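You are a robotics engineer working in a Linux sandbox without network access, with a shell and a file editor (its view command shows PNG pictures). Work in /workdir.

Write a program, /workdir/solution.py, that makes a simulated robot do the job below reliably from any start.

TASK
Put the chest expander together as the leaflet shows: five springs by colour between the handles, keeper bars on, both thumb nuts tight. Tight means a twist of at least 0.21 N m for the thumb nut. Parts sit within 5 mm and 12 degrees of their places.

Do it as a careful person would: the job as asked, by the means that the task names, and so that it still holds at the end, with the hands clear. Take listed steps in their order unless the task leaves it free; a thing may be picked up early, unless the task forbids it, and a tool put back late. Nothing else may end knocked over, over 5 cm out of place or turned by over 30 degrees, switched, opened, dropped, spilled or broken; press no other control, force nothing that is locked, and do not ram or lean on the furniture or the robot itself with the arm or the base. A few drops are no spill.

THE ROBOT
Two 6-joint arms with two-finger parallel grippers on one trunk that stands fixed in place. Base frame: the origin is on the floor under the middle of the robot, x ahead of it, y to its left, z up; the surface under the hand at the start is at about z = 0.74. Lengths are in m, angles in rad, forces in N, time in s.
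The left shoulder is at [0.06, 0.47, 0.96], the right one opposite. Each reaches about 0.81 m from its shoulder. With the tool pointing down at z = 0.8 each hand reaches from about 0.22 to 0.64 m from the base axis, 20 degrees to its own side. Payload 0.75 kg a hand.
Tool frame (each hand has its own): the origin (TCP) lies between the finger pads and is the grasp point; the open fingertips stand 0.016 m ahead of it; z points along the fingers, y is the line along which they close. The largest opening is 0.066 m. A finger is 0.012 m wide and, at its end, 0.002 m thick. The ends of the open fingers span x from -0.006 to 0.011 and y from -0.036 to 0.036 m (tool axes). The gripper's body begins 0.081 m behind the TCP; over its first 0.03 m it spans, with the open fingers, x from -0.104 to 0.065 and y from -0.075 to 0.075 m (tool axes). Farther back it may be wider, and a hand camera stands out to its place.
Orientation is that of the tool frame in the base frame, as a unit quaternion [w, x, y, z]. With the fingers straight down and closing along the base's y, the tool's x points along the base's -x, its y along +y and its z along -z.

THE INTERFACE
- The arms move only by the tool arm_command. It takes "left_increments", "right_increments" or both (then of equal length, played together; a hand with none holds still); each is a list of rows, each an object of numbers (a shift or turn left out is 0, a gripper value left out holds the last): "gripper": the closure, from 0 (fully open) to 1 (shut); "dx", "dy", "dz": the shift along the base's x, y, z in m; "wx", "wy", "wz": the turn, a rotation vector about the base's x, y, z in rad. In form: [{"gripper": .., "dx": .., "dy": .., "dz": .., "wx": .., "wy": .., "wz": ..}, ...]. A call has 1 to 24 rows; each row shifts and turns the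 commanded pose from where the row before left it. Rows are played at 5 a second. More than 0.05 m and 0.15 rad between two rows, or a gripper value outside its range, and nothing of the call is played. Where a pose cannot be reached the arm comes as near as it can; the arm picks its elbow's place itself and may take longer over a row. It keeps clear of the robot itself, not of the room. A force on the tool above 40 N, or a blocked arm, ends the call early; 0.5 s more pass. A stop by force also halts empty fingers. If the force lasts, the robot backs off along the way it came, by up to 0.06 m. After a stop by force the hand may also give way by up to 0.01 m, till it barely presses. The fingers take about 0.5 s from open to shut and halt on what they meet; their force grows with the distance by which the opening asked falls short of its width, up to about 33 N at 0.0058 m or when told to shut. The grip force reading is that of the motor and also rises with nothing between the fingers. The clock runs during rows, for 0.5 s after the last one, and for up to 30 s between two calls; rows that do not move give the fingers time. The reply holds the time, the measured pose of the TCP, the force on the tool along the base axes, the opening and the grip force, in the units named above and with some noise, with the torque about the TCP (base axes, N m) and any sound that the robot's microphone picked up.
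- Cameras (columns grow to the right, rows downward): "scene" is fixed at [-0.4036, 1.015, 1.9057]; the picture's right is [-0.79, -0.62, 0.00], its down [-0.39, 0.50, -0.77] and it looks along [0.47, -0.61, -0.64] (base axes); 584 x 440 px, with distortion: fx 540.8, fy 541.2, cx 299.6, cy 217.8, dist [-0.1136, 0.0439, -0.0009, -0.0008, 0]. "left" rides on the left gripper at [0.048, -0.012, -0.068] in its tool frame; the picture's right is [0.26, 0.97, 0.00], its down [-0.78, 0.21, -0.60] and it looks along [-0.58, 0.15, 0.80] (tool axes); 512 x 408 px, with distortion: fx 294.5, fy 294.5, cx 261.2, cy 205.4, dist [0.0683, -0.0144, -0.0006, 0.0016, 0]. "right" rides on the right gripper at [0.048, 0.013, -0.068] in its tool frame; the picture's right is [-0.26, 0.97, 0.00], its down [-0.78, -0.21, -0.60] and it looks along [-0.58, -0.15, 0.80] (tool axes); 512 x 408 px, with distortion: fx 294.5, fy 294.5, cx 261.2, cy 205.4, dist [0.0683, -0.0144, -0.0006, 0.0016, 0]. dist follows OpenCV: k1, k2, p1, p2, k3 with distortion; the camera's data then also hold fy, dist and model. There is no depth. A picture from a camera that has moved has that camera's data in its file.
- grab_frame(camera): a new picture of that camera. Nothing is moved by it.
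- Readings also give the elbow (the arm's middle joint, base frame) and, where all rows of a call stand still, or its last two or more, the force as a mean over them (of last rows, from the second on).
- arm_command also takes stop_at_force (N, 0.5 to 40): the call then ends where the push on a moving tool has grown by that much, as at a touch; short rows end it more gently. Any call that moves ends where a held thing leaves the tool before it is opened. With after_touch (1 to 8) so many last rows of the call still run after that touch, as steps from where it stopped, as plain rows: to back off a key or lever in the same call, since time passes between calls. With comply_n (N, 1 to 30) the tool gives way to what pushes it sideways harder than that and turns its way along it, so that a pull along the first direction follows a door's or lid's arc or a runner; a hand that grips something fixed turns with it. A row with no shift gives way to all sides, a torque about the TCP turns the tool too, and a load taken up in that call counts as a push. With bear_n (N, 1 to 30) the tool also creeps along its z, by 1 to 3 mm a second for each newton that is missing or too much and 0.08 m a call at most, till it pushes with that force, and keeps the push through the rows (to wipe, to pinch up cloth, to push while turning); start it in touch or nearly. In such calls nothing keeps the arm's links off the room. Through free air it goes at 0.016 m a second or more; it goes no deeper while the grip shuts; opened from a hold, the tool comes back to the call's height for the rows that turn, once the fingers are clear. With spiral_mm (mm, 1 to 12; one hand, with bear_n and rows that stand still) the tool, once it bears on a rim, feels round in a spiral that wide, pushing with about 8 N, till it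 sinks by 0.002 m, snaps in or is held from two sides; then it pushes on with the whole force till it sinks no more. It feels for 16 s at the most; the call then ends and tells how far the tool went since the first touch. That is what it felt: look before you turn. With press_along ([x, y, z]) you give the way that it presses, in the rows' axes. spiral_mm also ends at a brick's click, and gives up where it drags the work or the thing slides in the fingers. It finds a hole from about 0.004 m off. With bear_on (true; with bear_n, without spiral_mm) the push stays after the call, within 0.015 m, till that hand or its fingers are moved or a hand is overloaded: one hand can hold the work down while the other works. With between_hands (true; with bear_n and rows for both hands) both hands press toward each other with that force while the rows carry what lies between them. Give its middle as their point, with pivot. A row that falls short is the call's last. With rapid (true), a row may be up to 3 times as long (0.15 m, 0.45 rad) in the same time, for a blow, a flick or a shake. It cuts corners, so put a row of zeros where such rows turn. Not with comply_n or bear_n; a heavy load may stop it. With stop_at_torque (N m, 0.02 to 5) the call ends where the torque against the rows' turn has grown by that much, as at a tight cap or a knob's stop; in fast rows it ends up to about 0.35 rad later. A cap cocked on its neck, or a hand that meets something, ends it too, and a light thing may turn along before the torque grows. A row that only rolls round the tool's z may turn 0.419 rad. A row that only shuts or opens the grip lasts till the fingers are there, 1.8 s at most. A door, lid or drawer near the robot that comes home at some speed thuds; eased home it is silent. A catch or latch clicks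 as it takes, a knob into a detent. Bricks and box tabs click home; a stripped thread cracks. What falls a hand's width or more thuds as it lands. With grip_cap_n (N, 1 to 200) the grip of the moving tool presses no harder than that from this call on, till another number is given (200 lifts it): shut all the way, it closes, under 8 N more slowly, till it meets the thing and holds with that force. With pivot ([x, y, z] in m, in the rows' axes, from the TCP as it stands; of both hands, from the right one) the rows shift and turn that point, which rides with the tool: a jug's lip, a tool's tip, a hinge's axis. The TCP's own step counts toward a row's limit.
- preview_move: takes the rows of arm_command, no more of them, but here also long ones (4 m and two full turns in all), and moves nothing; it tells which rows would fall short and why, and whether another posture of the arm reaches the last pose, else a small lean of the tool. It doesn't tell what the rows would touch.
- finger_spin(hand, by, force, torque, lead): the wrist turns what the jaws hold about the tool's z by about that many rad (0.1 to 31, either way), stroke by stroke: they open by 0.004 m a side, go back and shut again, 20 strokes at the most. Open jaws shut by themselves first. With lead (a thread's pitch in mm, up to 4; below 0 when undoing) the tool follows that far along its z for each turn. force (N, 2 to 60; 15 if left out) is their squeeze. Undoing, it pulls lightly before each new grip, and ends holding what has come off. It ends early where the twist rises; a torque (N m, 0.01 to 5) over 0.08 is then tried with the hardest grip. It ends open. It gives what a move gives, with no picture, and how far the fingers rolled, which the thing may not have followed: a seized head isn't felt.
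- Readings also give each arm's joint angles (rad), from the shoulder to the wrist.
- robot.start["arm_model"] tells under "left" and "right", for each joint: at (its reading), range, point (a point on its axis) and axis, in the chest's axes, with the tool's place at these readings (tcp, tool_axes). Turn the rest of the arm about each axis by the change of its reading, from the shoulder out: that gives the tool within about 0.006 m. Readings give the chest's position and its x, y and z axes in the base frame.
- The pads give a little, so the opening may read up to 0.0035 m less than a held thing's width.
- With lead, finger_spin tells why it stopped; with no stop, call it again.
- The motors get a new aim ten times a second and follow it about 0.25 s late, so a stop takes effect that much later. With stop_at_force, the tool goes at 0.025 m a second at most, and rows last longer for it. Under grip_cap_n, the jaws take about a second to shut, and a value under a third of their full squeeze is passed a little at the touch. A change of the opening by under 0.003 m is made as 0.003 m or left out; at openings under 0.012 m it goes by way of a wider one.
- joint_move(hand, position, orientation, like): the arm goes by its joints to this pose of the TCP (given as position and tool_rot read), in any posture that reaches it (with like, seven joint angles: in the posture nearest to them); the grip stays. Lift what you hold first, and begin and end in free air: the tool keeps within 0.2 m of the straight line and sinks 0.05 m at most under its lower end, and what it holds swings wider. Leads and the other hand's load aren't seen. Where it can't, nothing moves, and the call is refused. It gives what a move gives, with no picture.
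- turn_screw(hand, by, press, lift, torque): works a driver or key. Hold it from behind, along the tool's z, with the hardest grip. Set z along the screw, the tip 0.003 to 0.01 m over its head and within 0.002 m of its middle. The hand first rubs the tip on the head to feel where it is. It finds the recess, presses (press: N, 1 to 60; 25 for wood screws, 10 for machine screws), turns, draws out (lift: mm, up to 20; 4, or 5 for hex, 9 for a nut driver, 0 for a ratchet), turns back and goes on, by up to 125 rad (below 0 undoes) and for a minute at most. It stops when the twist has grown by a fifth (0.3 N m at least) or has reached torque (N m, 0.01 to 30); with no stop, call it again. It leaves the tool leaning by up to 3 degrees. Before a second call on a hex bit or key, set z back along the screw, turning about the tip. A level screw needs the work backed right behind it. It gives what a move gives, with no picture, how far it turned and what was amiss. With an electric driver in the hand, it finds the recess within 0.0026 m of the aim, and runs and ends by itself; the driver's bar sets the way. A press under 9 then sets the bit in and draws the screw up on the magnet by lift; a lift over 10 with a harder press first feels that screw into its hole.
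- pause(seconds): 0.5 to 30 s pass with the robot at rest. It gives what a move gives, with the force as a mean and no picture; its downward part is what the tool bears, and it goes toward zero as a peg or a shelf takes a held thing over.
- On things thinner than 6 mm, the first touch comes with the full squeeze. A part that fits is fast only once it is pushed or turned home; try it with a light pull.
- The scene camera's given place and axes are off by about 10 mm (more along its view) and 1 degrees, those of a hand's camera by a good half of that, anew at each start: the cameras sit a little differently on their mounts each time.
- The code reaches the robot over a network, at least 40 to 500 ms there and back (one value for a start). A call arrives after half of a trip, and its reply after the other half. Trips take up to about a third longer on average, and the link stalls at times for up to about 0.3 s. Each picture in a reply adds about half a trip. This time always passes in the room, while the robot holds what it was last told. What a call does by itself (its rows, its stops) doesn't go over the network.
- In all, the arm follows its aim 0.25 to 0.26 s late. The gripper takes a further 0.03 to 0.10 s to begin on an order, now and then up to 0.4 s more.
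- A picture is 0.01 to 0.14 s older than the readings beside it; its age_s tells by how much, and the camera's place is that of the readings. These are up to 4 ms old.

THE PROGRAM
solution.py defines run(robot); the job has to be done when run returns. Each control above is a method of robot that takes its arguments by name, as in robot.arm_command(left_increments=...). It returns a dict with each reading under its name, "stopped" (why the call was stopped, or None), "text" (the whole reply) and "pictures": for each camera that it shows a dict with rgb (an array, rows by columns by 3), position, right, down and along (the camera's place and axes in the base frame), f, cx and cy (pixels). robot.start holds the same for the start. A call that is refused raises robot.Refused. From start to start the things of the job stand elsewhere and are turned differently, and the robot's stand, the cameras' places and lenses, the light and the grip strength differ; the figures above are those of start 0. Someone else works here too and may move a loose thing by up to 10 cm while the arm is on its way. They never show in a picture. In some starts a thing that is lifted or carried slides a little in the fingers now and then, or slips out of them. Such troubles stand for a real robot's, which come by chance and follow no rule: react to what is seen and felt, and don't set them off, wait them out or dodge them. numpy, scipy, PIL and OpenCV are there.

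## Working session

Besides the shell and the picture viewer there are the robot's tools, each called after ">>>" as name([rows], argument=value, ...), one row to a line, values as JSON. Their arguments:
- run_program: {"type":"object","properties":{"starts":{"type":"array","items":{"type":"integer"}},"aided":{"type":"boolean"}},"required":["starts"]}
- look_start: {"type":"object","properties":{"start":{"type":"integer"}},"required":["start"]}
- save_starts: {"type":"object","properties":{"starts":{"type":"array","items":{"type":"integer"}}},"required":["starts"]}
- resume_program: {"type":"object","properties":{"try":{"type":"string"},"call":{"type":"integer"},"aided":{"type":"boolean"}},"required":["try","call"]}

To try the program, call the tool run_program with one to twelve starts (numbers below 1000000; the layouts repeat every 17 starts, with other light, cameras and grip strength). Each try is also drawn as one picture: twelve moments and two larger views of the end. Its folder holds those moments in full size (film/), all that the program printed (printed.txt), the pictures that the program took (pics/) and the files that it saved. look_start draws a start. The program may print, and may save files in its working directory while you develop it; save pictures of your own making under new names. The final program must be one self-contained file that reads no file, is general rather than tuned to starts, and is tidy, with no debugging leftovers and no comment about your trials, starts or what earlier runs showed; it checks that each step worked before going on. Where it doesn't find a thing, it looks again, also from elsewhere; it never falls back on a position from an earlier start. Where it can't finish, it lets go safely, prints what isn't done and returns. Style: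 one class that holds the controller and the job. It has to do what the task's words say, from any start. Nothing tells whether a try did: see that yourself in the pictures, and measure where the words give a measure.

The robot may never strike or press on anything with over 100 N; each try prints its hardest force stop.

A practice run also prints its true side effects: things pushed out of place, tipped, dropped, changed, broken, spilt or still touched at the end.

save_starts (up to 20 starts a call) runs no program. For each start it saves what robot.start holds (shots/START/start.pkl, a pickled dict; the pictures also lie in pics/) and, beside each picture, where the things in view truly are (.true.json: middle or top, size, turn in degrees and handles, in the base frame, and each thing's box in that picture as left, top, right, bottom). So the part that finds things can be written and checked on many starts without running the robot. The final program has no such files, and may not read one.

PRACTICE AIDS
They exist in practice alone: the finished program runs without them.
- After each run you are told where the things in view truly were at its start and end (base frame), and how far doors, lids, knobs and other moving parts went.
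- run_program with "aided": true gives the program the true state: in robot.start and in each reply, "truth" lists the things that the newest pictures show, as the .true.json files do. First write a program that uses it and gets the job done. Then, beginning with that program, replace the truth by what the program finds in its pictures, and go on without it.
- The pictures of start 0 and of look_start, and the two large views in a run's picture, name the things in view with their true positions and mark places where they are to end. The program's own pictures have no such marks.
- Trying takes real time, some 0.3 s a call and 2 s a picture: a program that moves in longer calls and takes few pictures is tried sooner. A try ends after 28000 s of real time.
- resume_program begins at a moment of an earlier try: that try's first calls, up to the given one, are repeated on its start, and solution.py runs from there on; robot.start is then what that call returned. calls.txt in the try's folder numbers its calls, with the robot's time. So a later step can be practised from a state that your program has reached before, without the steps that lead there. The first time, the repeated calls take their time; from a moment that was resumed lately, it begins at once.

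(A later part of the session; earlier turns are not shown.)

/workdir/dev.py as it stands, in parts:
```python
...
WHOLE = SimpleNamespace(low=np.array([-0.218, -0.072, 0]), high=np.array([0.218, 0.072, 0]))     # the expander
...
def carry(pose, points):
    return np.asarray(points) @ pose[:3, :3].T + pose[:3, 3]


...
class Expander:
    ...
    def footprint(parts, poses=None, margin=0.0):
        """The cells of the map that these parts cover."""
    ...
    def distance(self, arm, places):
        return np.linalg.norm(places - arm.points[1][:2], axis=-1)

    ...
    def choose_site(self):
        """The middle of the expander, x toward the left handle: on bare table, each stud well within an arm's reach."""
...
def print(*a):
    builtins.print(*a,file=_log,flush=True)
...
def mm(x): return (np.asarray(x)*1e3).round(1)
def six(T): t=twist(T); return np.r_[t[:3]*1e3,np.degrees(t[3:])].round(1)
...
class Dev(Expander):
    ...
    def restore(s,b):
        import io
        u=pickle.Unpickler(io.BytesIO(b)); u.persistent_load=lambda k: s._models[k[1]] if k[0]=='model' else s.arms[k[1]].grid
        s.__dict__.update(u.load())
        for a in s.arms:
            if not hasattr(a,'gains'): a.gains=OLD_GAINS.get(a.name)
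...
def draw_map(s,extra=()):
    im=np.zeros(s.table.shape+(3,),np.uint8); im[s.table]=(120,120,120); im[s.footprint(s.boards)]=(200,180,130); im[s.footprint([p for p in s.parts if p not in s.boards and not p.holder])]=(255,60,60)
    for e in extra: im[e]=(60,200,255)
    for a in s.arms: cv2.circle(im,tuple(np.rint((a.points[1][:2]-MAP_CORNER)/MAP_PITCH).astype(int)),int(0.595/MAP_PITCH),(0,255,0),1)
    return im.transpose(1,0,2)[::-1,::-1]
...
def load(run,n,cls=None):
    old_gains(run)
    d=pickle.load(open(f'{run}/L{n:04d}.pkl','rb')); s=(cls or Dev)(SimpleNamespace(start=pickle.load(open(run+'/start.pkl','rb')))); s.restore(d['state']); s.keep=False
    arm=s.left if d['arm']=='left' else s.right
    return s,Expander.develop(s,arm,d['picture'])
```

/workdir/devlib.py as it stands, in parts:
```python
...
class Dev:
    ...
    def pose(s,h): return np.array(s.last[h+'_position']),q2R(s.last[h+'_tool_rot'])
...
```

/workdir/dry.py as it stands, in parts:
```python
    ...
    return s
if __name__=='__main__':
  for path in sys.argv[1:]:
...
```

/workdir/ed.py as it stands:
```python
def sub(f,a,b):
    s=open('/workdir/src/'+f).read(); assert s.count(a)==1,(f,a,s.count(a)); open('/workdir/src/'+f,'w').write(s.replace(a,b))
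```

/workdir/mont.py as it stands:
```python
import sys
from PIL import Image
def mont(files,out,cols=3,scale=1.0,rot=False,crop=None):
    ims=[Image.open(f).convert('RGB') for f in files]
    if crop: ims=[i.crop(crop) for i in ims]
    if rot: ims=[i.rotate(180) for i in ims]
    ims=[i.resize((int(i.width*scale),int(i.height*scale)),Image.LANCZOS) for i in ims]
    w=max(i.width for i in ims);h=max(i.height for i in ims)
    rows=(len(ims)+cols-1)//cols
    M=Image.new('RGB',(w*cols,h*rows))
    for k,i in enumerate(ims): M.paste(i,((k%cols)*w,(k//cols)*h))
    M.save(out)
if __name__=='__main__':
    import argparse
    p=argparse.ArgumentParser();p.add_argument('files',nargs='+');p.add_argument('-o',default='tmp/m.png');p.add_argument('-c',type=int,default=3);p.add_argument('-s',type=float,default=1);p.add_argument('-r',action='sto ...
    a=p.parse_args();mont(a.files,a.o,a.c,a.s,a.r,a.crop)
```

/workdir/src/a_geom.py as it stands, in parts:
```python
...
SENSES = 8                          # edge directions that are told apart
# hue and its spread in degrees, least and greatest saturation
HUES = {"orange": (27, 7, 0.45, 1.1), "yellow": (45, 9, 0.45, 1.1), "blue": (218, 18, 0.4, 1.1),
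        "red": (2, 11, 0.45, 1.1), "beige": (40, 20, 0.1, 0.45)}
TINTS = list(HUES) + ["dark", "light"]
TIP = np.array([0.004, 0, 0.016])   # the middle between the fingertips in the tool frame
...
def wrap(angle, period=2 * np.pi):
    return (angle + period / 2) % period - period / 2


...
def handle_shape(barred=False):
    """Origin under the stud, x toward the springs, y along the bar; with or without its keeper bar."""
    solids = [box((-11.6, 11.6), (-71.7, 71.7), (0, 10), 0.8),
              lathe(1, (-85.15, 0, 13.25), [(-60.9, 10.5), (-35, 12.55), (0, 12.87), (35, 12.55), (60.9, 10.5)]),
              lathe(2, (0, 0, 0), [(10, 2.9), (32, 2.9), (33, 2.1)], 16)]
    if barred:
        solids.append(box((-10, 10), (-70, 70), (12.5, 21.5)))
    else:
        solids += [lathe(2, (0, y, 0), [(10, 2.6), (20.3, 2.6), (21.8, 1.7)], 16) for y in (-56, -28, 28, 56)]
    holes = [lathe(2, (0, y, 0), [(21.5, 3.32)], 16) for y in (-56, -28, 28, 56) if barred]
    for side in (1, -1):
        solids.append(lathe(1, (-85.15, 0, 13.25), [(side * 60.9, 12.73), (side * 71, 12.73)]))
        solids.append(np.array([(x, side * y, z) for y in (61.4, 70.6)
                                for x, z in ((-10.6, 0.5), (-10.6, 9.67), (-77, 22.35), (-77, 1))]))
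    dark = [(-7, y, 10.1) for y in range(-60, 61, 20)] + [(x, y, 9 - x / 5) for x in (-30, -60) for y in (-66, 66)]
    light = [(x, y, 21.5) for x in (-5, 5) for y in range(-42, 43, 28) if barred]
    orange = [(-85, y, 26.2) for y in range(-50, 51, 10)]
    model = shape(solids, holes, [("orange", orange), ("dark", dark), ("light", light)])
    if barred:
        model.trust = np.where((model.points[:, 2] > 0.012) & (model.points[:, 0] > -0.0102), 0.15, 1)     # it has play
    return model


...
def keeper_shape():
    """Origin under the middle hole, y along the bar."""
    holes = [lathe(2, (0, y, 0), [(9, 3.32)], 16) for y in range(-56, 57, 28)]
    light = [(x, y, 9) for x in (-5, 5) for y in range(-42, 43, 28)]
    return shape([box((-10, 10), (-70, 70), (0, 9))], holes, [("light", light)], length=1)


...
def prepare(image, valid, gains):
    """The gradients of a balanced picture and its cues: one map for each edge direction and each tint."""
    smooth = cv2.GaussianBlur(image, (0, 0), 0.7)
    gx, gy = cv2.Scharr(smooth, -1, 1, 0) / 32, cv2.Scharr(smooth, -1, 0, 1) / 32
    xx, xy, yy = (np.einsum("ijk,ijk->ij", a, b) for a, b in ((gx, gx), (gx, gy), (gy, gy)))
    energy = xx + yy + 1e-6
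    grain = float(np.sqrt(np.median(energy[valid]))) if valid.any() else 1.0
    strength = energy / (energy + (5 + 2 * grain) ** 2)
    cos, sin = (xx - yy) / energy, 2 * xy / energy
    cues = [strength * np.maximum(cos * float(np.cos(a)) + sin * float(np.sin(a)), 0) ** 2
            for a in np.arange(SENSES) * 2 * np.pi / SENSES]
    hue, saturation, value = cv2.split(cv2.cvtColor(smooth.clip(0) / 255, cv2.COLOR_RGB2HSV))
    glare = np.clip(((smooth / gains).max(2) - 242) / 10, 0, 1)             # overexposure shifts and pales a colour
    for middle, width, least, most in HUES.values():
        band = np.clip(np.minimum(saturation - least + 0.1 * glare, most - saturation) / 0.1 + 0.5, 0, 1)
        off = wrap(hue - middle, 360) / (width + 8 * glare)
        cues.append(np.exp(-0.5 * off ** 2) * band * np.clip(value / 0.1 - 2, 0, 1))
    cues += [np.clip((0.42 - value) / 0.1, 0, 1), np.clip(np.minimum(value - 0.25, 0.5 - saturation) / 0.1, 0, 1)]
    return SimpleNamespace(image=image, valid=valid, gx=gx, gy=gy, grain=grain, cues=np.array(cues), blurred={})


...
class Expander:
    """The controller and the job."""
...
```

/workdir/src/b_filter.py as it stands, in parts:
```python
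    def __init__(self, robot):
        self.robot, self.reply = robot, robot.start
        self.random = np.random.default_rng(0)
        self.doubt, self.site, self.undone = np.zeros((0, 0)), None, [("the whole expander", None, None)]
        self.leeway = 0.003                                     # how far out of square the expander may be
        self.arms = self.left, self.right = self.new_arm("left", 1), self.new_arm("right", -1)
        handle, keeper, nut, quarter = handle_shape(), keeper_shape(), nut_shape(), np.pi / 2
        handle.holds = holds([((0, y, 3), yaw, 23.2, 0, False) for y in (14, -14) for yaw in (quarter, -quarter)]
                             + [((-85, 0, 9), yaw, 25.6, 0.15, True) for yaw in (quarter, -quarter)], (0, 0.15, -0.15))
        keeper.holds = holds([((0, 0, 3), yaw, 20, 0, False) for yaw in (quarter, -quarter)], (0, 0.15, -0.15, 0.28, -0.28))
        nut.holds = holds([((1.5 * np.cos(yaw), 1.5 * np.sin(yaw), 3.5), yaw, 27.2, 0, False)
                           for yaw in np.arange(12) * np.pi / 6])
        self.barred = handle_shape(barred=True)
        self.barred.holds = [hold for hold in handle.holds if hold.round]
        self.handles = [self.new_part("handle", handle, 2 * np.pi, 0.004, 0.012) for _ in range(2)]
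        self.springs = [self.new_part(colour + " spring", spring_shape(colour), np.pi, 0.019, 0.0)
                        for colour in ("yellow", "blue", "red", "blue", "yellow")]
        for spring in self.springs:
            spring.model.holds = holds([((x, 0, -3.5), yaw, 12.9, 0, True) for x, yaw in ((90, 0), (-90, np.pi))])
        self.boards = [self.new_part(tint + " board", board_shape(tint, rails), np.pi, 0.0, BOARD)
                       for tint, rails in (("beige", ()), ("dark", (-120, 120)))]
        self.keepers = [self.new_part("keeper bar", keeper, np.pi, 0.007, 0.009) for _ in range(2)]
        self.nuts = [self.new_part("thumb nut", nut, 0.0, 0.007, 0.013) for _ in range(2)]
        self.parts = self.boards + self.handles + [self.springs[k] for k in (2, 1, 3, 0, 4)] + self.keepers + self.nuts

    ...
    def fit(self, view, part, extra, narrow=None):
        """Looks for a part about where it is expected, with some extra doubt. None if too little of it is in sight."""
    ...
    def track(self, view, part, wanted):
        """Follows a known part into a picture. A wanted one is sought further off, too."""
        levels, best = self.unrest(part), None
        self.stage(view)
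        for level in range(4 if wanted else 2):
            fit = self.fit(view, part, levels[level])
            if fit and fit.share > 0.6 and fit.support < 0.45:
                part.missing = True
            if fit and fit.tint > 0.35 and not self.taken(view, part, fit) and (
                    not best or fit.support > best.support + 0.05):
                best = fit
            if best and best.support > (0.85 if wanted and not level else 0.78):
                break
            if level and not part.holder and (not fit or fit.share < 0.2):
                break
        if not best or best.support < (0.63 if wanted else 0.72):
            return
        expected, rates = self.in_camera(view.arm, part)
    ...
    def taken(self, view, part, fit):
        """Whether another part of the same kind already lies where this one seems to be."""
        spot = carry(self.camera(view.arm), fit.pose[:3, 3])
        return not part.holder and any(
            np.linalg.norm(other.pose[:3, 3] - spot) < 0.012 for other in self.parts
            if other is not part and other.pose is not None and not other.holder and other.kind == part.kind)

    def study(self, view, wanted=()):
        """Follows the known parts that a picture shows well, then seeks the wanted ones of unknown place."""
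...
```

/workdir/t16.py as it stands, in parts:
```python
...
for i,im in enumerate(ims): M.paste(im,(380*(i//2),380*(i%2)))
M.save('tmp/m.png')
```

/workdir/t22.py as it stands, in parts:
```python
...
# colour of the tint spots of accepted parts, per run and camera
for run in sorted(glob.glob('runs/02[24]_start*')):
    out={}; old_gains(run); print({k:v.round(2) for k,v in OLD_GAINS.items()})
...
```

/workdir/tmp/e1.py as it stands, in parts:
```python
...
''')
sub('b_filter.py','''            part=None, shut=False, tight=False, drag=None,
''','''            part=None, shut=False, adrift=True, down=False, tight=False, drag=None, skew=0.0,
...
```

```bash
cd /workdir; export OMP_NUM_THREADS=1; cat > e.py <<'E'
import sys; sys.path.insert(0,'/workdir')
from ed import sub
sub('a_geom.py','''# hue and its spread in degrees, least and greatest saturation
HUES = {"orange": (27, 7, 0.45, 1.1), "yellow": (45, 9, 0.45, 1.1), "blue": (218, 18, 0.4, 1.1),
        "red": (2, 11, 0.45, 1.1), "beige": (40, 20, 0.1, 0.45)}
TINTS = list(HUES) + ["dark", "light"]''','''HUES = {"orange": (28, 7), "yellow": (46, 10), "blue": (218, 18), "red": (2, 11)}       # and their spread, in degrees
TINTS = list(HUES) + ["dark", "steel", "pale"]''')
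sub('a_geom.py','''    for middle, width, least, most in HUES.values():
        band = np.clip(np.minimum(saturation - least + 0.1 * glare, most - saturation) / 0.1 + 0.5, 0, 1)
        off = wrap(hue - middle, 360) / (width + 8 * glare)
        cues.append(np.exp(-0.5 * off ** 2) * band * np.clip(value / 0.1 - 2, 0, 1))
    cues += [np.clip((0.42 - value) / 0.1, 0, 1), np.clip(np.minimum(value - 0.25, 0.5 - saturation) / 0.1, 0, 1)]
''','''    vivid = np.clip((saturation - 0.38) / 0.1 + glare, 0, 1) * np.clip((value - 0.08) / 0.1, 0, 1)
    cues += [vivid * np.exp(-0.5 * (wrap(hue - middle, 360) / (width + 8 * glare)) ** 2) for middle, width in HUES.values()]
    cues += [np.clip(margin / 0.1, 0, 1) for margin in (
        0.44 - value, np.minimum(value - 0.25, 0.5 - saturation), np.minimum(value - 0.48, 0.45 - saturation))]
''')
sub('a_geom.py','''    light = [(x, y, 21.5) for x''','''    steel = [(x, y, 21.5) for x''')
sub('a_geom.py','''("dark", dark), ("light", light)])''','''("dark", dark), ("steel", steel)])''')
sub('a_geom.py','''    light = [(x, y, 9) for x''','''    steel = [(x, y, 9) for x''')
sub('a_geom.py','''holes, [("light", light)]''','''holes, [("steel", steel)]''')
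sub('b_filter.py','''(("beige", ()), ("dark"''','''(("pale", ()), ("dark"''')
sub('b_filter.py','''            if fit and fit.tint > 0.35 and not self.taken(view, part, fit) and (
                    not best or fit.support > best.support + 0.05):''','''            if fit and (fit.tint > 0.35 or not level) and not self.taken(view, part, fit) and (
                    not best or fit.support > best.support + 0.05):''')
E
python3 e.py; python3 build.py; cat > t24.py <<'E'
import sys,glob,re
from dev import *
import dev
dev.print=lambda *a: None
def fresh(run,n):
    s,v=load(run,n); return s,v
for run in sys.argv[1:]:
    ns=[int(re.findall(r'L(\d+)',f)[0]) for f in sorted(glob.glob(run+'/L*.pkl'))][:14]
    out=[]; done={'left':0,'right':0}
    for n in ns:
        a=pickle.load(open(f'{run}/L{n:04d}.pkl','rb'))['arm']
        done[a]+=1
        if done[a]>2: continue
        s,v=load(run,n); b=s.boards[a=='right']; lot=s.springs if a=='right' else s.handles+s.keepers+s.nuts
        w=[b]+(lot if done[a]==2 or run.endswith('13') else [])
        Expander.study(s,v,w)
        out.append(' '.join(p.name[:2]+("%.0f/%.0f"%(v.fits[id(p)].support*100,v.fits[id(p)].tint*100) if id(p) in v.fits else '--') for p in w))
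    builtins.print(run[5:],' | '.join(out),flush=True)
E
(python3 t24.py runs/024_start* > tmp/a.txt &  python3 t24.py runs/022_start* > tmp/b.txt; wait); cat tmp/a.txt tmp/b.txt
```

```text
024_start13 be99/100 ha91/98 ha-- ke97/100 ke93/100 th98/99 th94/98 | be99/100 ha92/100 ha-- ke97/100 ke91/100 th93/99 th84/98
024_start14 be95/92 | be94/100 ha94/97 ha91/100 ke98/100 ke96/100 th96/82 th94/90 | da86/93 | da79/100 ye86/89 bl88/100 re86/100 bl82/100 ye84/90
024_start15 be100/100 | be100/100 ha93/97 ha-- ke98/100 ke97/100 th99/96 th96/98 | da79/100 | da85/99 ye84/100 bl82/100 re81/100 bl77/100 ye82/100
024_start16 be100/100 | be100/100 ha93/99 ha91/100 ke98/100 ke97/100 th99/91 th97/91 | da84/100 | da90/100 ye87/99 bl84/100 re85/100 bl82/100 ye86/97
024_start17 be100/94 | be97/94 ha92/97 ha-- ke98/100 ke97/100 th96/98 th92/64 | da85/100 | da85/100 ye85/90 bl84/100 re88/100 bl81/100 ye85/91
024_start18 be100/100 | be100/100 ha93/99 ha-- ke97/100 ke98/100 th98/97 th93/86 | da78/100 | da80/100 ye83/97 bl83/100 re79/100 bl76/100 ye84/97
024_start19 be99/100 | be100/100 ha85/100 ha-- ke96/100 ke96/100 th91/98 th94/65 | da86/100 | da79/100 ye89/90 bl85/100 re85/100 bl79/100 ye86/95
024_start21 be100/100 | be100/100 ha94/100 ha-- ke98/100 ke96/100 th99/98 th95/67 | da-- | da-- ye-- bl78/100 re84/100 bl-- ye--
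024_start23 be99/100 | be100/100 ha94/98 ha91/98 ke97/100 ke98/100 th96/94 th-- | da80/100 | da81/100 ye86/99 bl82/100 re80/98 bl77/100 ye81/99
024_start26 be100/100 | be100/100 ha92/100 ha-- ke98/100 ke97/100 th100/99 th99/71 | da85/100 | da80/100 ye83/88 bl80/100 re81/100 bl75/100 ye84/76
024_start27 be100/100 | be100/100 ha92/100 ha-- ke97/100 ke97/100 th98/94 th-- | da85/100 | da87/100 ye86/100 bl86/100 re82/100 bl79/100 ye83/100
024_start28 be88/85 | be83/82 ha85/100 ha92/100 ke98/100 ke97/100 th95/94 th98/74 | da79/100 | da77/100 ye85/97 bl81/100 re83/100 bl79/100 ye84/96
022_start1 be100/100 | be100/100 ha93/100 ha92/100 ke98/100 ke98/100 th96/95 th84/97 | da86/100 | da79/100 ye86/89 bl86/100 re85/100 bl84/100 ye84/88
022_start10 be100/100 | be100/100 ha94/99 ha-- ke98/100 ke97/100 th100/95 th-- | da84/100 | da85/100 ye86/82 bl82/100 re85/100 bl81/100 ye84/78
022_start11 be88/85 | be80/82 ha85/98 ha88/98 ke98/100 ke98/100 th97/98 th86/55 | da77/100 | da79/100 ye83/56 bl82/99 re73/100 bl78/100 ye84/51
022_start12 be91/89 | be90/91 ha88/100 ha-- ke98/100 ke97/100 th98/96 th86/60 | da74/100 | da75/100 ye84/76 bl74/100 re79/100 bl73/100 ye84/55
022_start2 be99/100 | be100/100 ha93/100 ha91/100 ke98/100 ke97/100 th96/96 th82/56 | da82/100 | da81/100 ye82/73 bl81/100 re80/99 bl78/100 ye79/73
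022_start3 be100/100 | be100/100 ha92/98 ha-- ke98/100 ke97/100 th99/95 th98/90 | da79/100 | da71/100 ye86/100 bl87/100 re78/100 bl82/100 ye85/100
022_start4 be100/100 | be100/100 ha93/100 ha-- ke98/100 ke98/100 th95/87 th97/77 | da85/63 | da87/58 ye86/66 bl83/99 re80/100 bl84/100 ye85/61
022_start5 be100/100 | be100/98 ha94/96 ha-- ke99/100 ke98/100 th100/95 th93/96 | da79/100 | da76/91 ye83/63 bl78/100 re85/100 bl77/100 ye80/64
022_start6 be100/100 | be100/100 ha92/99 ha-- ke96/100 ke97/100 th98/94 th95/59 | da82/100 | da78/100 ye88/95 bl84/100 re85/100 bl80/100 ye83/96
022_start7 be100/100 | be100/100 ha91/100 ha-- ke97/100 ke96/100 th98/95 th92/65 | da84/99 | da81/100 ye84/77 bl81/100 re78/100 bl79/100 ye84/67
022_start8 be89/92 | be97/100 ha95/100 ha-- ke99/100 ke98/100 th100/94 th96/97 | da81/100 | da80/100 ye84/91 bl84/100 re81/100 bl84/100 ye83/89
022_start9 be100/100 | be100/99 ha94/100 ha89/100 ke97/100 ke97/100 th93/91 th95/64 | da87/100 | da83/100 ye87/79 bl85/100 re88/100 bl85/100 ye87/69
```

```bash
cd /workdir; export OMP_NUM_THREADS=1; head -20 runs/024_start21/log.txt | cut -c1-150; cat > e.py <<'E'
import sys; sys.path.insert(0,'/workdir')
from ed import sub
sub('a_geom.py','"yellow": (46, 10)','"yellow": (47, 10)')
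sub('a_geom.py','''(width + 8 * glare)''','''(width * (1 + glare))''')
sub('a_geom.py','''        0.44 - value,''','''        0.47 - value,''')
E
python3 e.py; python3 build.py; python3 t24.py runs/022_start11 runs/022_start4 runs/024_start21;  python3 mont.py runs/024_start21/L00{26,28,29,31,32,34,35,37}.jpg -c 4 -s 0.8 2>&1 | tail -1; ls runs/024_start21/*.jpg | head -14
```

```text
MARK 0 0 t 0.0
STEP t 0 wall 1
   L7 l ok *be100/n/0
   L10 l ok *be100/0/1 *ha94/n/0 *ha-- *ke98/n/0 *ke95/n/0 *th99/n/0 *th91/n/0
   L13 l ok *be100/0/1 *ha90/0/1 *ha-- *ke97/0/1 *ke99/0/1 *th94/0/1 *th87/0/0
   L16 l ok *be100/0/2 *ha93/0/2 *ha-- *ke98/0/1 *ke98/0/1 *th90/0/1 *th--
   L19 l ok *be100/0/1 *ha85/0/2 *ha92/n/0 *ke92/0/1 *ke92/0/1 *th89/0/1 *th92/0/1
   L22 l ok *be99/0/1 *ha85/0/1 *ha89/0/1 *ke-- *ke-- *th-- *th--
   L25 r FAIL *da--
   L28 r FAIL *da--
   L31 r ok *da86/n/0
   L34 r ok *da86/0/1 *re84/n/0 *bl74/n/0 *bl75/n/0 *ye83/n/0 *ye83/n/0
   L37 r ok *da83/0/1 *re87/0/2 *bl81/0/1 *bl87/0/1 *ye86/0/0 *ye85/0/0
   L40 r ok *da94/0/1 *re89/0/1 *bl85/0/1 *bl71/0/1 *ye86/0/0 *ye87/0/1
   L44 r ok *da83/0/2 *re-- *bl-- *bl82/1/2 *ye83/0/2 *ye79/0/2
   L47 r ok be95/0/2 *da82/0/3 *re-- *bl-- *bl82/1/3 *ye91/1/3 *ye--
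site [364.  92. 740.   0.   0.  90.]
Next: the first handle
   L50 l ok *ha94/0/2
   L53 l ok *ha94/0/1
022_start11 be88/85 | be80/82 ha85/98 ha88/98 ke97/100 ke97/100 th97/96 th86/57 | da77/100 | da79/100 ye83/65 bl82/99 re74/100 bl75/100 ye84/60
022_start4 be100/100 | be100/100 ha94/100 ha-- ke98/100 ke98/100 th98/75 th95/82 | da85/85 | da87/82 ye86/72 bl83/99 re80/100 bl84/100 ye85/67
024_start21 be100/100 | be100/100 ha94/100 ha-- ke98/100 ke96/100 th99/96 th89/70 | da-- | da-- ye-- bl78/100 re83/100 bl-- ye--
FileNotFoundError: [Errno 2] No such file or directory: 'runs/024_start21/L0026.jpg'
runs/024_start21/L0007.jpg
runs/024_start21/L0010.jpg
runs/024_start21/L0013.jpg
runs/024_start21/L0016.jpg
runs/024_start21/L0019.jpg
runs/024_start21/L0022.jpg
runs/024_start21/L0025.jpg
runs/024_start21/L0028.jpg
runs/024_start21/L0031.jpg
runs/024_start21/L0034.jpg
runs/024_start21/L0037.jpg
runs/024_start21/L0040.jpg
runs/024_start21/L0044.jpg
runs/024_start21/L0047.jpg
```

```bash
cd /workdir; export OMP_NUM_THREADS=1; cat > t25.py <<'E'
import sys,glob,re
from dev import *
import dev
dev.print=lambda *a: None
def loadM(run,k=1):
    ms=sorted(int(x) for x in re.findall(r'M_(\d+)',' '.join(glob.glob(run+'/M_*.pkl'))))
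    if len(ms)<=k: return None
    d=pickle.load(open(f'{run}/M_{ms[k]}.pkl','rb')); s=Dev(SimpleNamespace(start=d['start'])); s.restore(d['state']); s.reply=d['start']
    return s if s.site is not None else None
if __name__=='__main__':
  ims=[]
  for run in sorted(glob.glob('runs/02[24]_start*'),key=lambda r:int(r.split('start')[1])%17):
    s=loadM(run)
    if not s: continue
    old=s.site; s.site=s.choose_site()
    d=[s.distance(a,carry(s.site,(a.side*0.12,0,0))[:2]) for a in s.arms]; g=[s.distance(a,carry(s.site,(a.side*0.205,0,0))[:2]) for a in s.arms]
    builtins.print(run[5:],int(run.split('start')[1])%17,six(old)[[0,1,5]],six(s.site)[[0,1,5]],mm(d),mm(g),[mm(s.distance(s.left,k.pose[:2,3])) for k in s.keepers])
    im=np.ascontiguousarray(draw_map(s,[s.footprint([SimpleNamespace(model=WHOLE)],[s.site])])[20:,40:-40]); cv2.putText(im,run[5:],(5,15),0,0.5,(255,255,255)); ims.append(im)
  while len(ims)%4: ims.append(ims[0]*0)
  cv2.imwrite('tmp/m.png',np.vstack([np.hstack(ims[i:i+4]) for i in range(0,len(ims),4)])[...,::-1])
E
python3 t25.py
```

```text
024_start17 0 [372. -56.  90.] [372. -60.  90.] [515.2 425.8] [450.5 373.2] [np.float64(575.7), np.float64(523.0)]
024_start18 1 [400.  72.  90.] [400.  76.  90.] [436.9 545. ] [389.2 481.5] [np.float64(583.7), np.float64(528.7)]
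022_start1 1 [396.  72.  90.] [396.  72.  90.] [435.9 539.3] [387.3 475.7] [np.float64(584.1), np.float64(529.1)]
024_start19 2 [404.  20.  90.] [404.  20.  90.] [476.6 505.1] [422.2 446.6] [np.float64(600.8), np.float64(546.9)]
022_start2 2 [412.  20.  90.] [412.  20.  90.] [482.5 510.7] [428.9 452.9] [np.float64(600.9), np.float64(546.6)]
022_start3 3 [320. -64.  90.] [320. -64.  90.] [489.  386.4] [419.4 328.6] [np.float64(524.7), np.float64(473.5)]
022_start4 4 [356. 100.  90.] [356. 100.  90.] [387.6 538.6] [339.1 469.9] [np.float64(562.6), np.float64(489.6)]
024_start21 4 [364.  92.  90.] [364.  92.  90.] [398.8 536.5] [349.9 469. ] [np.float64(545.4), np.float64(490.3)]
022_start5 5 [308.   0.  90.] [308.   0.  90.] [428.9 429. ] [362.9 363. ] [np.float64(512.7), np.float64(459.1)]
022_start6 6 [448.  32.  90.] [448.  32.  90.] [501.5 544.5] [452.4 488.6] [np.float64(641.6), np.float64(587.1)]
024_start23 6 [444.  28.  90.] [444.  28.  90.] [501.1 538.8] [451.2 482.9] [np.float64(642.9), np.float64(588.4)]
022_start7 7 [304.  56.  90.] [304.  56.  90.] [382.  473.4] [321.2 402.9] [np.float64(491.4), np.float64(436.3)]
022_start8 8 [416.  36.  90.] [416.  36.  90.] [474.6 525.2] [423.2 466.3] [np.float64(585.3), np.float64(530.4)]
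024_start26 9 [344. -48.  90.] [344. -48.  90.] [489.3 414.5] [423.  357.3] [np.float64(559.4), np.float64(507.4)]
022_start9 9 [340. -44.  90.] [340. -44.  90.] [483.2 414.9] [416.8 356.8] [np.float64(559.7), np.float64(507.7)]
024_start27 10 [472.  92.  75.] [480. 100.  66.] [536.4 591.6] [535.7 509.9] [np.float64(567.6), np.float64(512.9)]
022_start10 10 [404.  92.  93.] [404.  92.  93.] [425.2 564.2] [375.7 503.5] [np.float64(564.8), np.float64(510.2)]
024_start28 11 [472.  12.  87.] [472.  12.  87.] [537.9 543.8] [492.9 487.7] [np.float64(648.3), np.float64(594.1)]
022_start11 11 [476.  12.  87.] [476.  12.  87.] [541.1 546.5] [496.4 490.7] [np.float64(649.6), np.float64(595.3)]
022_start12 12 [400. -72. 114.] [400. -72. 114.] [521.3 484.1] [437.8 472.9] [np.float64(532.7), np.float64(482.0)]
024_start14 14 [352.  96.  90.] [352.  96.  90.] [386.9 532.9] [337.3 464.1] [np.float64(539.7), np.float64(476.4)]
024_start15 15 [356. 100.  90.] [356. 100.  90.] [387.5 538.5] [338.9 469.9] [np.float64(549.3), np.float64(494.1)]
024_start16 16 [408.  96.  90.] [408.  96.  90.] [430.6 565.7] [386.6 501.4] [np.float64(590.2), np.float64(535.1)]
```

View /workdir/tmp/m.png

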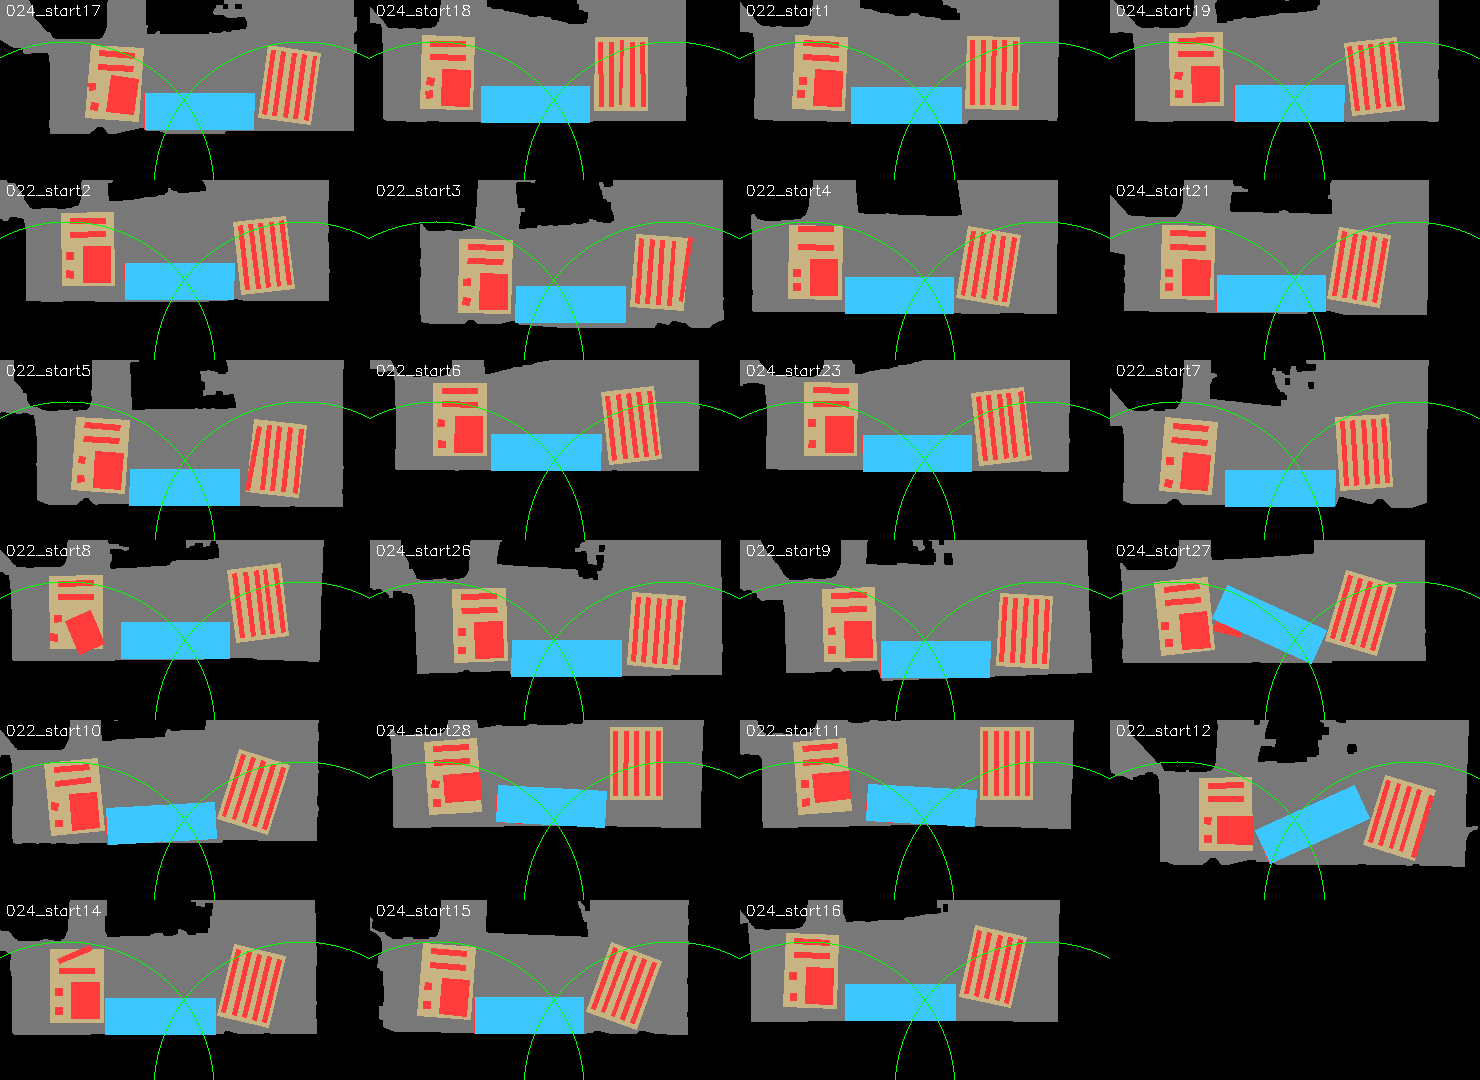

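```bash
cd /workdir; export OMP_NUM_THREADS=1; cat > t26.py <<'E'
import json,glob
from t25 import *
T={}
for k in list(range(17))+list(range(100,120)):
    th=json.load(open(f'shots/{k}/pics/000_scene.true.json'))['things']
    b=[next((t for t in th if n in t['name']),None) for n in('parts board','spring board')]
    T.setdefault(k%17,[]).append([(*t['centre'][:2],t['yaw']) if t else None for t in b])
for k in sorted(T):
    builtins.print(k,T[k])
    for run in glob.glob('runs/02[24]_start*'):
        if int(run.split('start')[1])%17==k:
            s=loadM(run); 
            if s:
                e=loadM(run,-1) 
                builtins.print('     ',run[5:],[six(b.pose)[[0,1,5]] for b in s.boards],'end',[six(b.pose)[[0,1,5]] for b in e.boards])
E
python3 t26.py
```

```text
0 [[(0.488, 0.279, -94.0), (0.47, -0.424, -98.0)], [(0.488, 0.279, -94.0), (0.47, -0.424, -98.0)], [(0.488, 0.279, -94.0), (0.47, -0.424, -98.0)]]
      024_start17 [array([485.5, 279.4, 175.9]), array([ 477.1, -420.7,  172. ])] end [array([488.1, 281.5, 176.6]), array([ 477.8, -421.5,  172.6])]
1 [[None, (0.524, -0.27, -90.0)], [(0.53, 0.432, -91.0), (0.524, -0.27, -90.0)]]
      024_start18 [array([526.5, 427.7,  -1.4]), array([ 521.3, -267.2,   -0.1])] end [array([527.7, 431.9,  -1. ]), array([ 521.9, -267.2,   -0. ])]
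      022_start1 [array([526.2, 417.5,  -2.5]), array([ 526.3, -272.7,   -1.3])] end [array([527.3, 427.6,  -1.1]), array([ 520.4, -277.2,   -0.3])]
2 [[(0.545, 0.39, -89.0), (0.518, -0.32, -83.0)], [None, (0.518, -0.32, -83.0)]]
      024_start19 [array([541. , 391.3,   0.7]), array([ 512.9, -319. ,    6.6])] end [array([540.8, 396.3,   1.3]), array([ 522.6, -313.8,    7.1])]
      022_start2 [array([540.1, 385.9,   0.6]), array([ 516.2, -317.3,    6.6])] end [array([542.7, 387.7,   0.7]), array([ 517.6, -318.4,    6.8])]
3 [[(0.425, 0.28, -91.0), (0.458, -0.428, -94.0)], [(0.425, 0.28, -91.0), (0.458, -0.428, -94.0)]]
      022_start3 [array([431.7, 277.1,  -1.1]), array([ 448.1, -421. ,  175.9])] end [array([427.8, 275.3,  -1.7]), array([ 447.3, -431.9,  174.3])]
4 [[(0.484, 0.438, -90.0), (0.474, -0.255, -99.0)], [(0.484, 0.438, -90.0), (0.474, -0.255, -99.0)]]
      022_start4 [array([488.2, 436.4, 179.3]), array([ 471.9, -255. ,  170.6])] end [array([489.3, 434.6, 179.1]), array([ 472.7, -256.4,  170.5])]
      024_start21 [array([487.9, 427.1, 178.7]), array([ 468.5, -258.5,  170.8])] end [array([486.1, 430.6, 179. ]), array([ 468.6, -259.3,  170.9])]
5 [[(0.433, 0.333, -94.0), (0.427, -0.364, -96.0)], [(0.433, 0.333, -94.0), (0.427, -0.364, -96.0)]]
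      022_start5 [array([437.6, 335.9, 175.9]), array([ 423. , -367.2,  173.5])] end [array([439. , 333.5, 175.4]), array([ 430.5, -362.9,  173.7])]
6 [[None, (0.565, -0.309, -83.0)], [(0.589, 0.382, -90.0), (0.565, -0.309, -83.0)]]
      022_start6 [array([579.5, 377.9,  -0.2]), array([ 554.5, -307.4,    6.6])] end [array([579.8, 375.6,  -0.2]), array([ 552.6, -312. ,    6.7])]
      024_start23 [array([580.4, 374.5,  -0.3]), array([ 552.1, -308.7,    6.2])] end [array([583.8, 379.8,   0.1]), array([ 557.9, -309. ,    6.4])]
7 [[(0.431, 0.43, -94.0), (0.455, -0.278, -85.0)], [(0.431, 0.43, -94.0), (0.455, -0.278, -85.0)]]
      022_start7 [array([433.5, 424.6, 175.2]), array([ 448.7, -279.3,    3.8])] end [array([434.1, 430.1, 175.2]), array([ 449.9, -276.8,    3.9])]
8 [[(0.53, 0.43, -90.0), (0.56, -0.278, -81.0)], [(0.53, 0.43, -90.0), None]]
      022_start8 [array([528.9, 433.4,   0.5]), array([ 565.5, -295.7,    7. ])] end [array([534.9, 419.6,  -0.3]), array([ 561.7, -286.5,    8.7])]
9 [[(0.472, 0.28, -91.0), (0.465, -0.417, -95.0)], [(0.472, 0.28, -91.0), (0.465, -0.417, -95.0)]]
      024_start26 [array([477.4, 298.1,   1.4]), array([ 454.6, -406.3,  175.5])] end [array([474. , 284.8,  -0.5]), array([ 466.1, -410.1,  174.6])]
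      022_start9 [array([479.1, 299.8,   1.5]), array([ 454.5, -400.2,  176.7])] end [array([468.1, 293.2,  -0.1]), array([ 464.7, -403.3,  175.1])]
10 [[None, (0.529, -0.273, -107.0)], [(0.522, 0.44, -85.0), None]]
      024_start27 [array([512.4, 439.8,   5.6]), array([ 525.3, -267.5,  163.3])] end [array([513.4, 443.5,   5.8]), array([ 525.9, -269.1,  163.4])]
      022_start10 [array([509.7, 440.1,   5.4]), array([ 529.3, -276.7,  162.3])] end [array([513. , 444.8,   5.9]), array([ 525.7, -267.2,  163.3])]
11 [[None, None], [(0.587, 0.396, -87.0), None]]
      024_start28 [array([590.9, 405.6,   3.8]), array([ 643.9, -328. ,    0. ])] end [array([594. , 398.9,   3.3]), array([ 649.7, -313.7,    1.6])]
      022_start11 [array([592.5, 408.5,   4.1]), array([ 643.7, -328.7,   -0.3])] end [array([591.3, 390. ,   2.6]), array([ 638.3, -322.3,    0.5])]
12 [[(0.439, 0.275, -90.0), (0.426, -0.414, -105.0)], [(0.439, 0.275, -90.0), (0.426, -0.414, -105.0)]]
      022_start12 [array([440.5, 274.4,   0.4]), array([ 427.2, -420.4,  163.1])] end [array([439.1, 272.9,   0.3]), array([ 424.3, -415.3,  164.4])]
13 [[(0.58, 0.38, -90.0), (0.598, -0.324, -89.0)], [None, None]]
14 [[(0.48, 0.43, -90.0), (0.478, -0.271, -103.0)], [(0.48, 0.43, -90.0), (0.478, -0.271, -103.0)]]
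      024_start14 [array([ 474.6,  430.6, -180. ]), array([ 473.6, -269.2,  166.5])] end [array([ 474. ,  430.8, -179.9]), array([ 472.2, -270.8,  166.5])]
15 [[(0.49, 0.435, -94.0), (0.48, -0.274, -110.0)], [(0.49, 0.435, -94.0), (0.48, -0.274, -110.0)], [(0.49, 0.435, -94.0), (0.48, -0.274, -110.0)]]
      024_start15 [array([492. , 430.2, 175.6]), array([ 473.8, -277.6,  159.8])] end [array([491.5, 430.7, 175.6]), array([ 474.1, -278.8,  159.9])]
16 [[None, (0.553, -0.267, -102.0)], [None, (0.553, -0.267, -102.0)], [(0.538, 0.446, -93.0), (0.553, -0.267, -102.0)]]
      024_start16 [array([534.8, 452.9, 177.8]), array([ 550.4, -274.7,  167.5])] end [array([537.6, 447.5, 177.1]), array([ 551. , -265.8,  168. ])]
```

```bash
cd /workdir; export OMP_NUM_THREADS=1; for s in 28 26 27; do head -16 runs/024_start$s/log.txt | cut -c1-150; done; python3 mont.py $(ls runs/024_start28/L*.jpg | head -12) -c 4 -s 0.8
```

```text
MARK 0 0 t 0.0
STEP t 0 wall 0
   L7 l ok *be88/n/0
   L10 l ok *be83/0/1 *ha84/n/0 *ha92/n/0 *ke98/n/0 *ke97/n/0 *th95/n/0 *th--
   L13 l ok *be100/0/1 *ha88/0/1 *ha-- *ke98/0/1 *ke98/0/1 *th94/0/1 *th100/n/0
   L16 l ok *be99/0/1 *ha96/0/1 *ha89/0/1 *ke98/0/1 *ke99/0/1 *th89/0/1 *th--
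   L19 l ok *be100/0/1 *ha91/0/0 *ha92/0/2 *ke86/0/0 *ke84/0/0 *th92/0/0 *th93/0/4
   L22 l ok *be98/0/1 *ha82/0/1 *ha88/0/1 *ke-- *ke99/0/0 *th-- *th--
   L25 r ok *da79/n/0
   L28 r ok *da77/0/1 *re83/n/0 *bl80/n/0 *bl79/n/0 *ye84/n/0 *ye84/n/0
   L31 r ok *da88/0/1 *re84/0/2 *bl85/0/1 *bl93/0/1 *ye85/0/1 *ye86/0/1
   L34 r ok *da97/0/1 *re82/0/1 *bl85/0/1 *bl79/0/1 *ye88/0/0 *ye85/0/0
   L37 r ok *da88/0/1 *re-- *bl86/0/1 *bl85/0/1 *ye86/0/1 *ye84/0/1
   L41 r ok *da91/0/0 *re84/1/2 *bl-- *bl79/0/1 *ye63/0/1 *ye73/0/0
site [472.  12. 740.   0.   0.  87.]
Next: the first handle
MARK 0 0 t 0.0
STEP t 0 wall 1
   L7 l ok *be100/n/0
   L10 l ok *be100/0/1 *ha92/n/0 *ha-- *ke98/n/0 *ke97/n/0 *th100/n/0 *th--
   L13 l ok *be100/0/1 *ha90/0/1 *ha-- *ke99/0/1 *ke97/0/1 *th92/0/0 *th95/n/0
   L16 l ok *be100/0/1 *ha92/0/2 *ha-- *ke98/0/1 *ke97/0/1 *th94/0/1 *th--
   L19 l ok *be100/0/1 *ha82/0/1 *ha92/n/0 *ke88/0/1 *ke87/0/0 *th79/0/1 *th94/0/2
   L22 l ok *be100/0/1 *ha92/0/1 *ha88/0/1 *ke92/0/1 *ke92/0/0 *th-- *th--
   L25 r ok *da85/n/0
   L28 r ok *da80/0/1 *re81/n/0 *bl82/n/0 *bl75/n/0 *ye82/n/0 *ye84/n/0
   L31 r ok *da82/0/1 *re86/0/1 *bl88/0/1 *bl88/0/1 *ye79/0/0 *ye84/0/0
   L34 r ok *da93/0/1 *re91/0/1 *bl86/0/1 *bl65/0/1 *ye86/0/0 *ye85/0/1
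   L37 r ok *da88/0/3 *re63/0/2 *bl64/0/2 *bl84/0/3 *ye80/0/2 *ye83/0/2
41 rejected blue spring True 2 2.8 0.67 0.42
   L41 r ok *da84/0/3 *re89/1/3 *bl-- *bl64/1/2 *ye67/1/2 *ye--
site [344. -48. 740.   0.   0.  90.]
MARK 0 0 t 0.0
STEP t 0 wall 0
   L7 l ok *be100/n/0
   L10 l ok *be100/0/2 *ha91/n/0 *ha-- *ke98/n/0 *ke97/n/0 *th98/n/0 *th--
   L13 l ok *be100/0/1 *ha89/0/1 *ha-- *ke92/0/1 *ke97/0/1 *th90/0/0 *th--
   L16 l ok *be100/0/2 *ha93/0/2 *ha-- *ke98/0/0 *ke99/0/1 *th91/0/1 *th--
   L19 l ok *be100/0/1 *ha82/0/2 *ha92/n/0 *ke82/0/1 *ke80/0/0 *th84/0/1 *th96/n/0
   L22 l ok *be100/0/1 *ha85/0/1 *ha91/0/1 *ke-- *ke97/0/1 *th-- *th--
   L25 r ok *da86/n/0
   L28 r ok *da87/0/1 *re82/n/0 *bl86/n/0 *bl80/n/0 *ye86/n/0 *ye83/n/0
   L31 r ok *da88/0/1 *re90/0/1 *bl90/0/1 *bl84/0/1 *ye90/0/0 *ye88/0/0
   L34 r ok *da88/0/2 *re94/0/1 *bl86/0/2 *bl88/0/1 *ye88/0/1 *ye91/0/1
   L38 r ok *da82/0/3 *re81/0/1 *bl81/0/3 *bl80/0/2 *ye81/0/1 *ye79/0/1
   L41 r ok be100/0/1 *da89/0/1 *re75/1/2 *bl74/1/1 *bl73/0/3 *ye83/0/1 *ye83/0/1
site [472.  92. 740.   0.   0.  75.]
Next: the first handle
```

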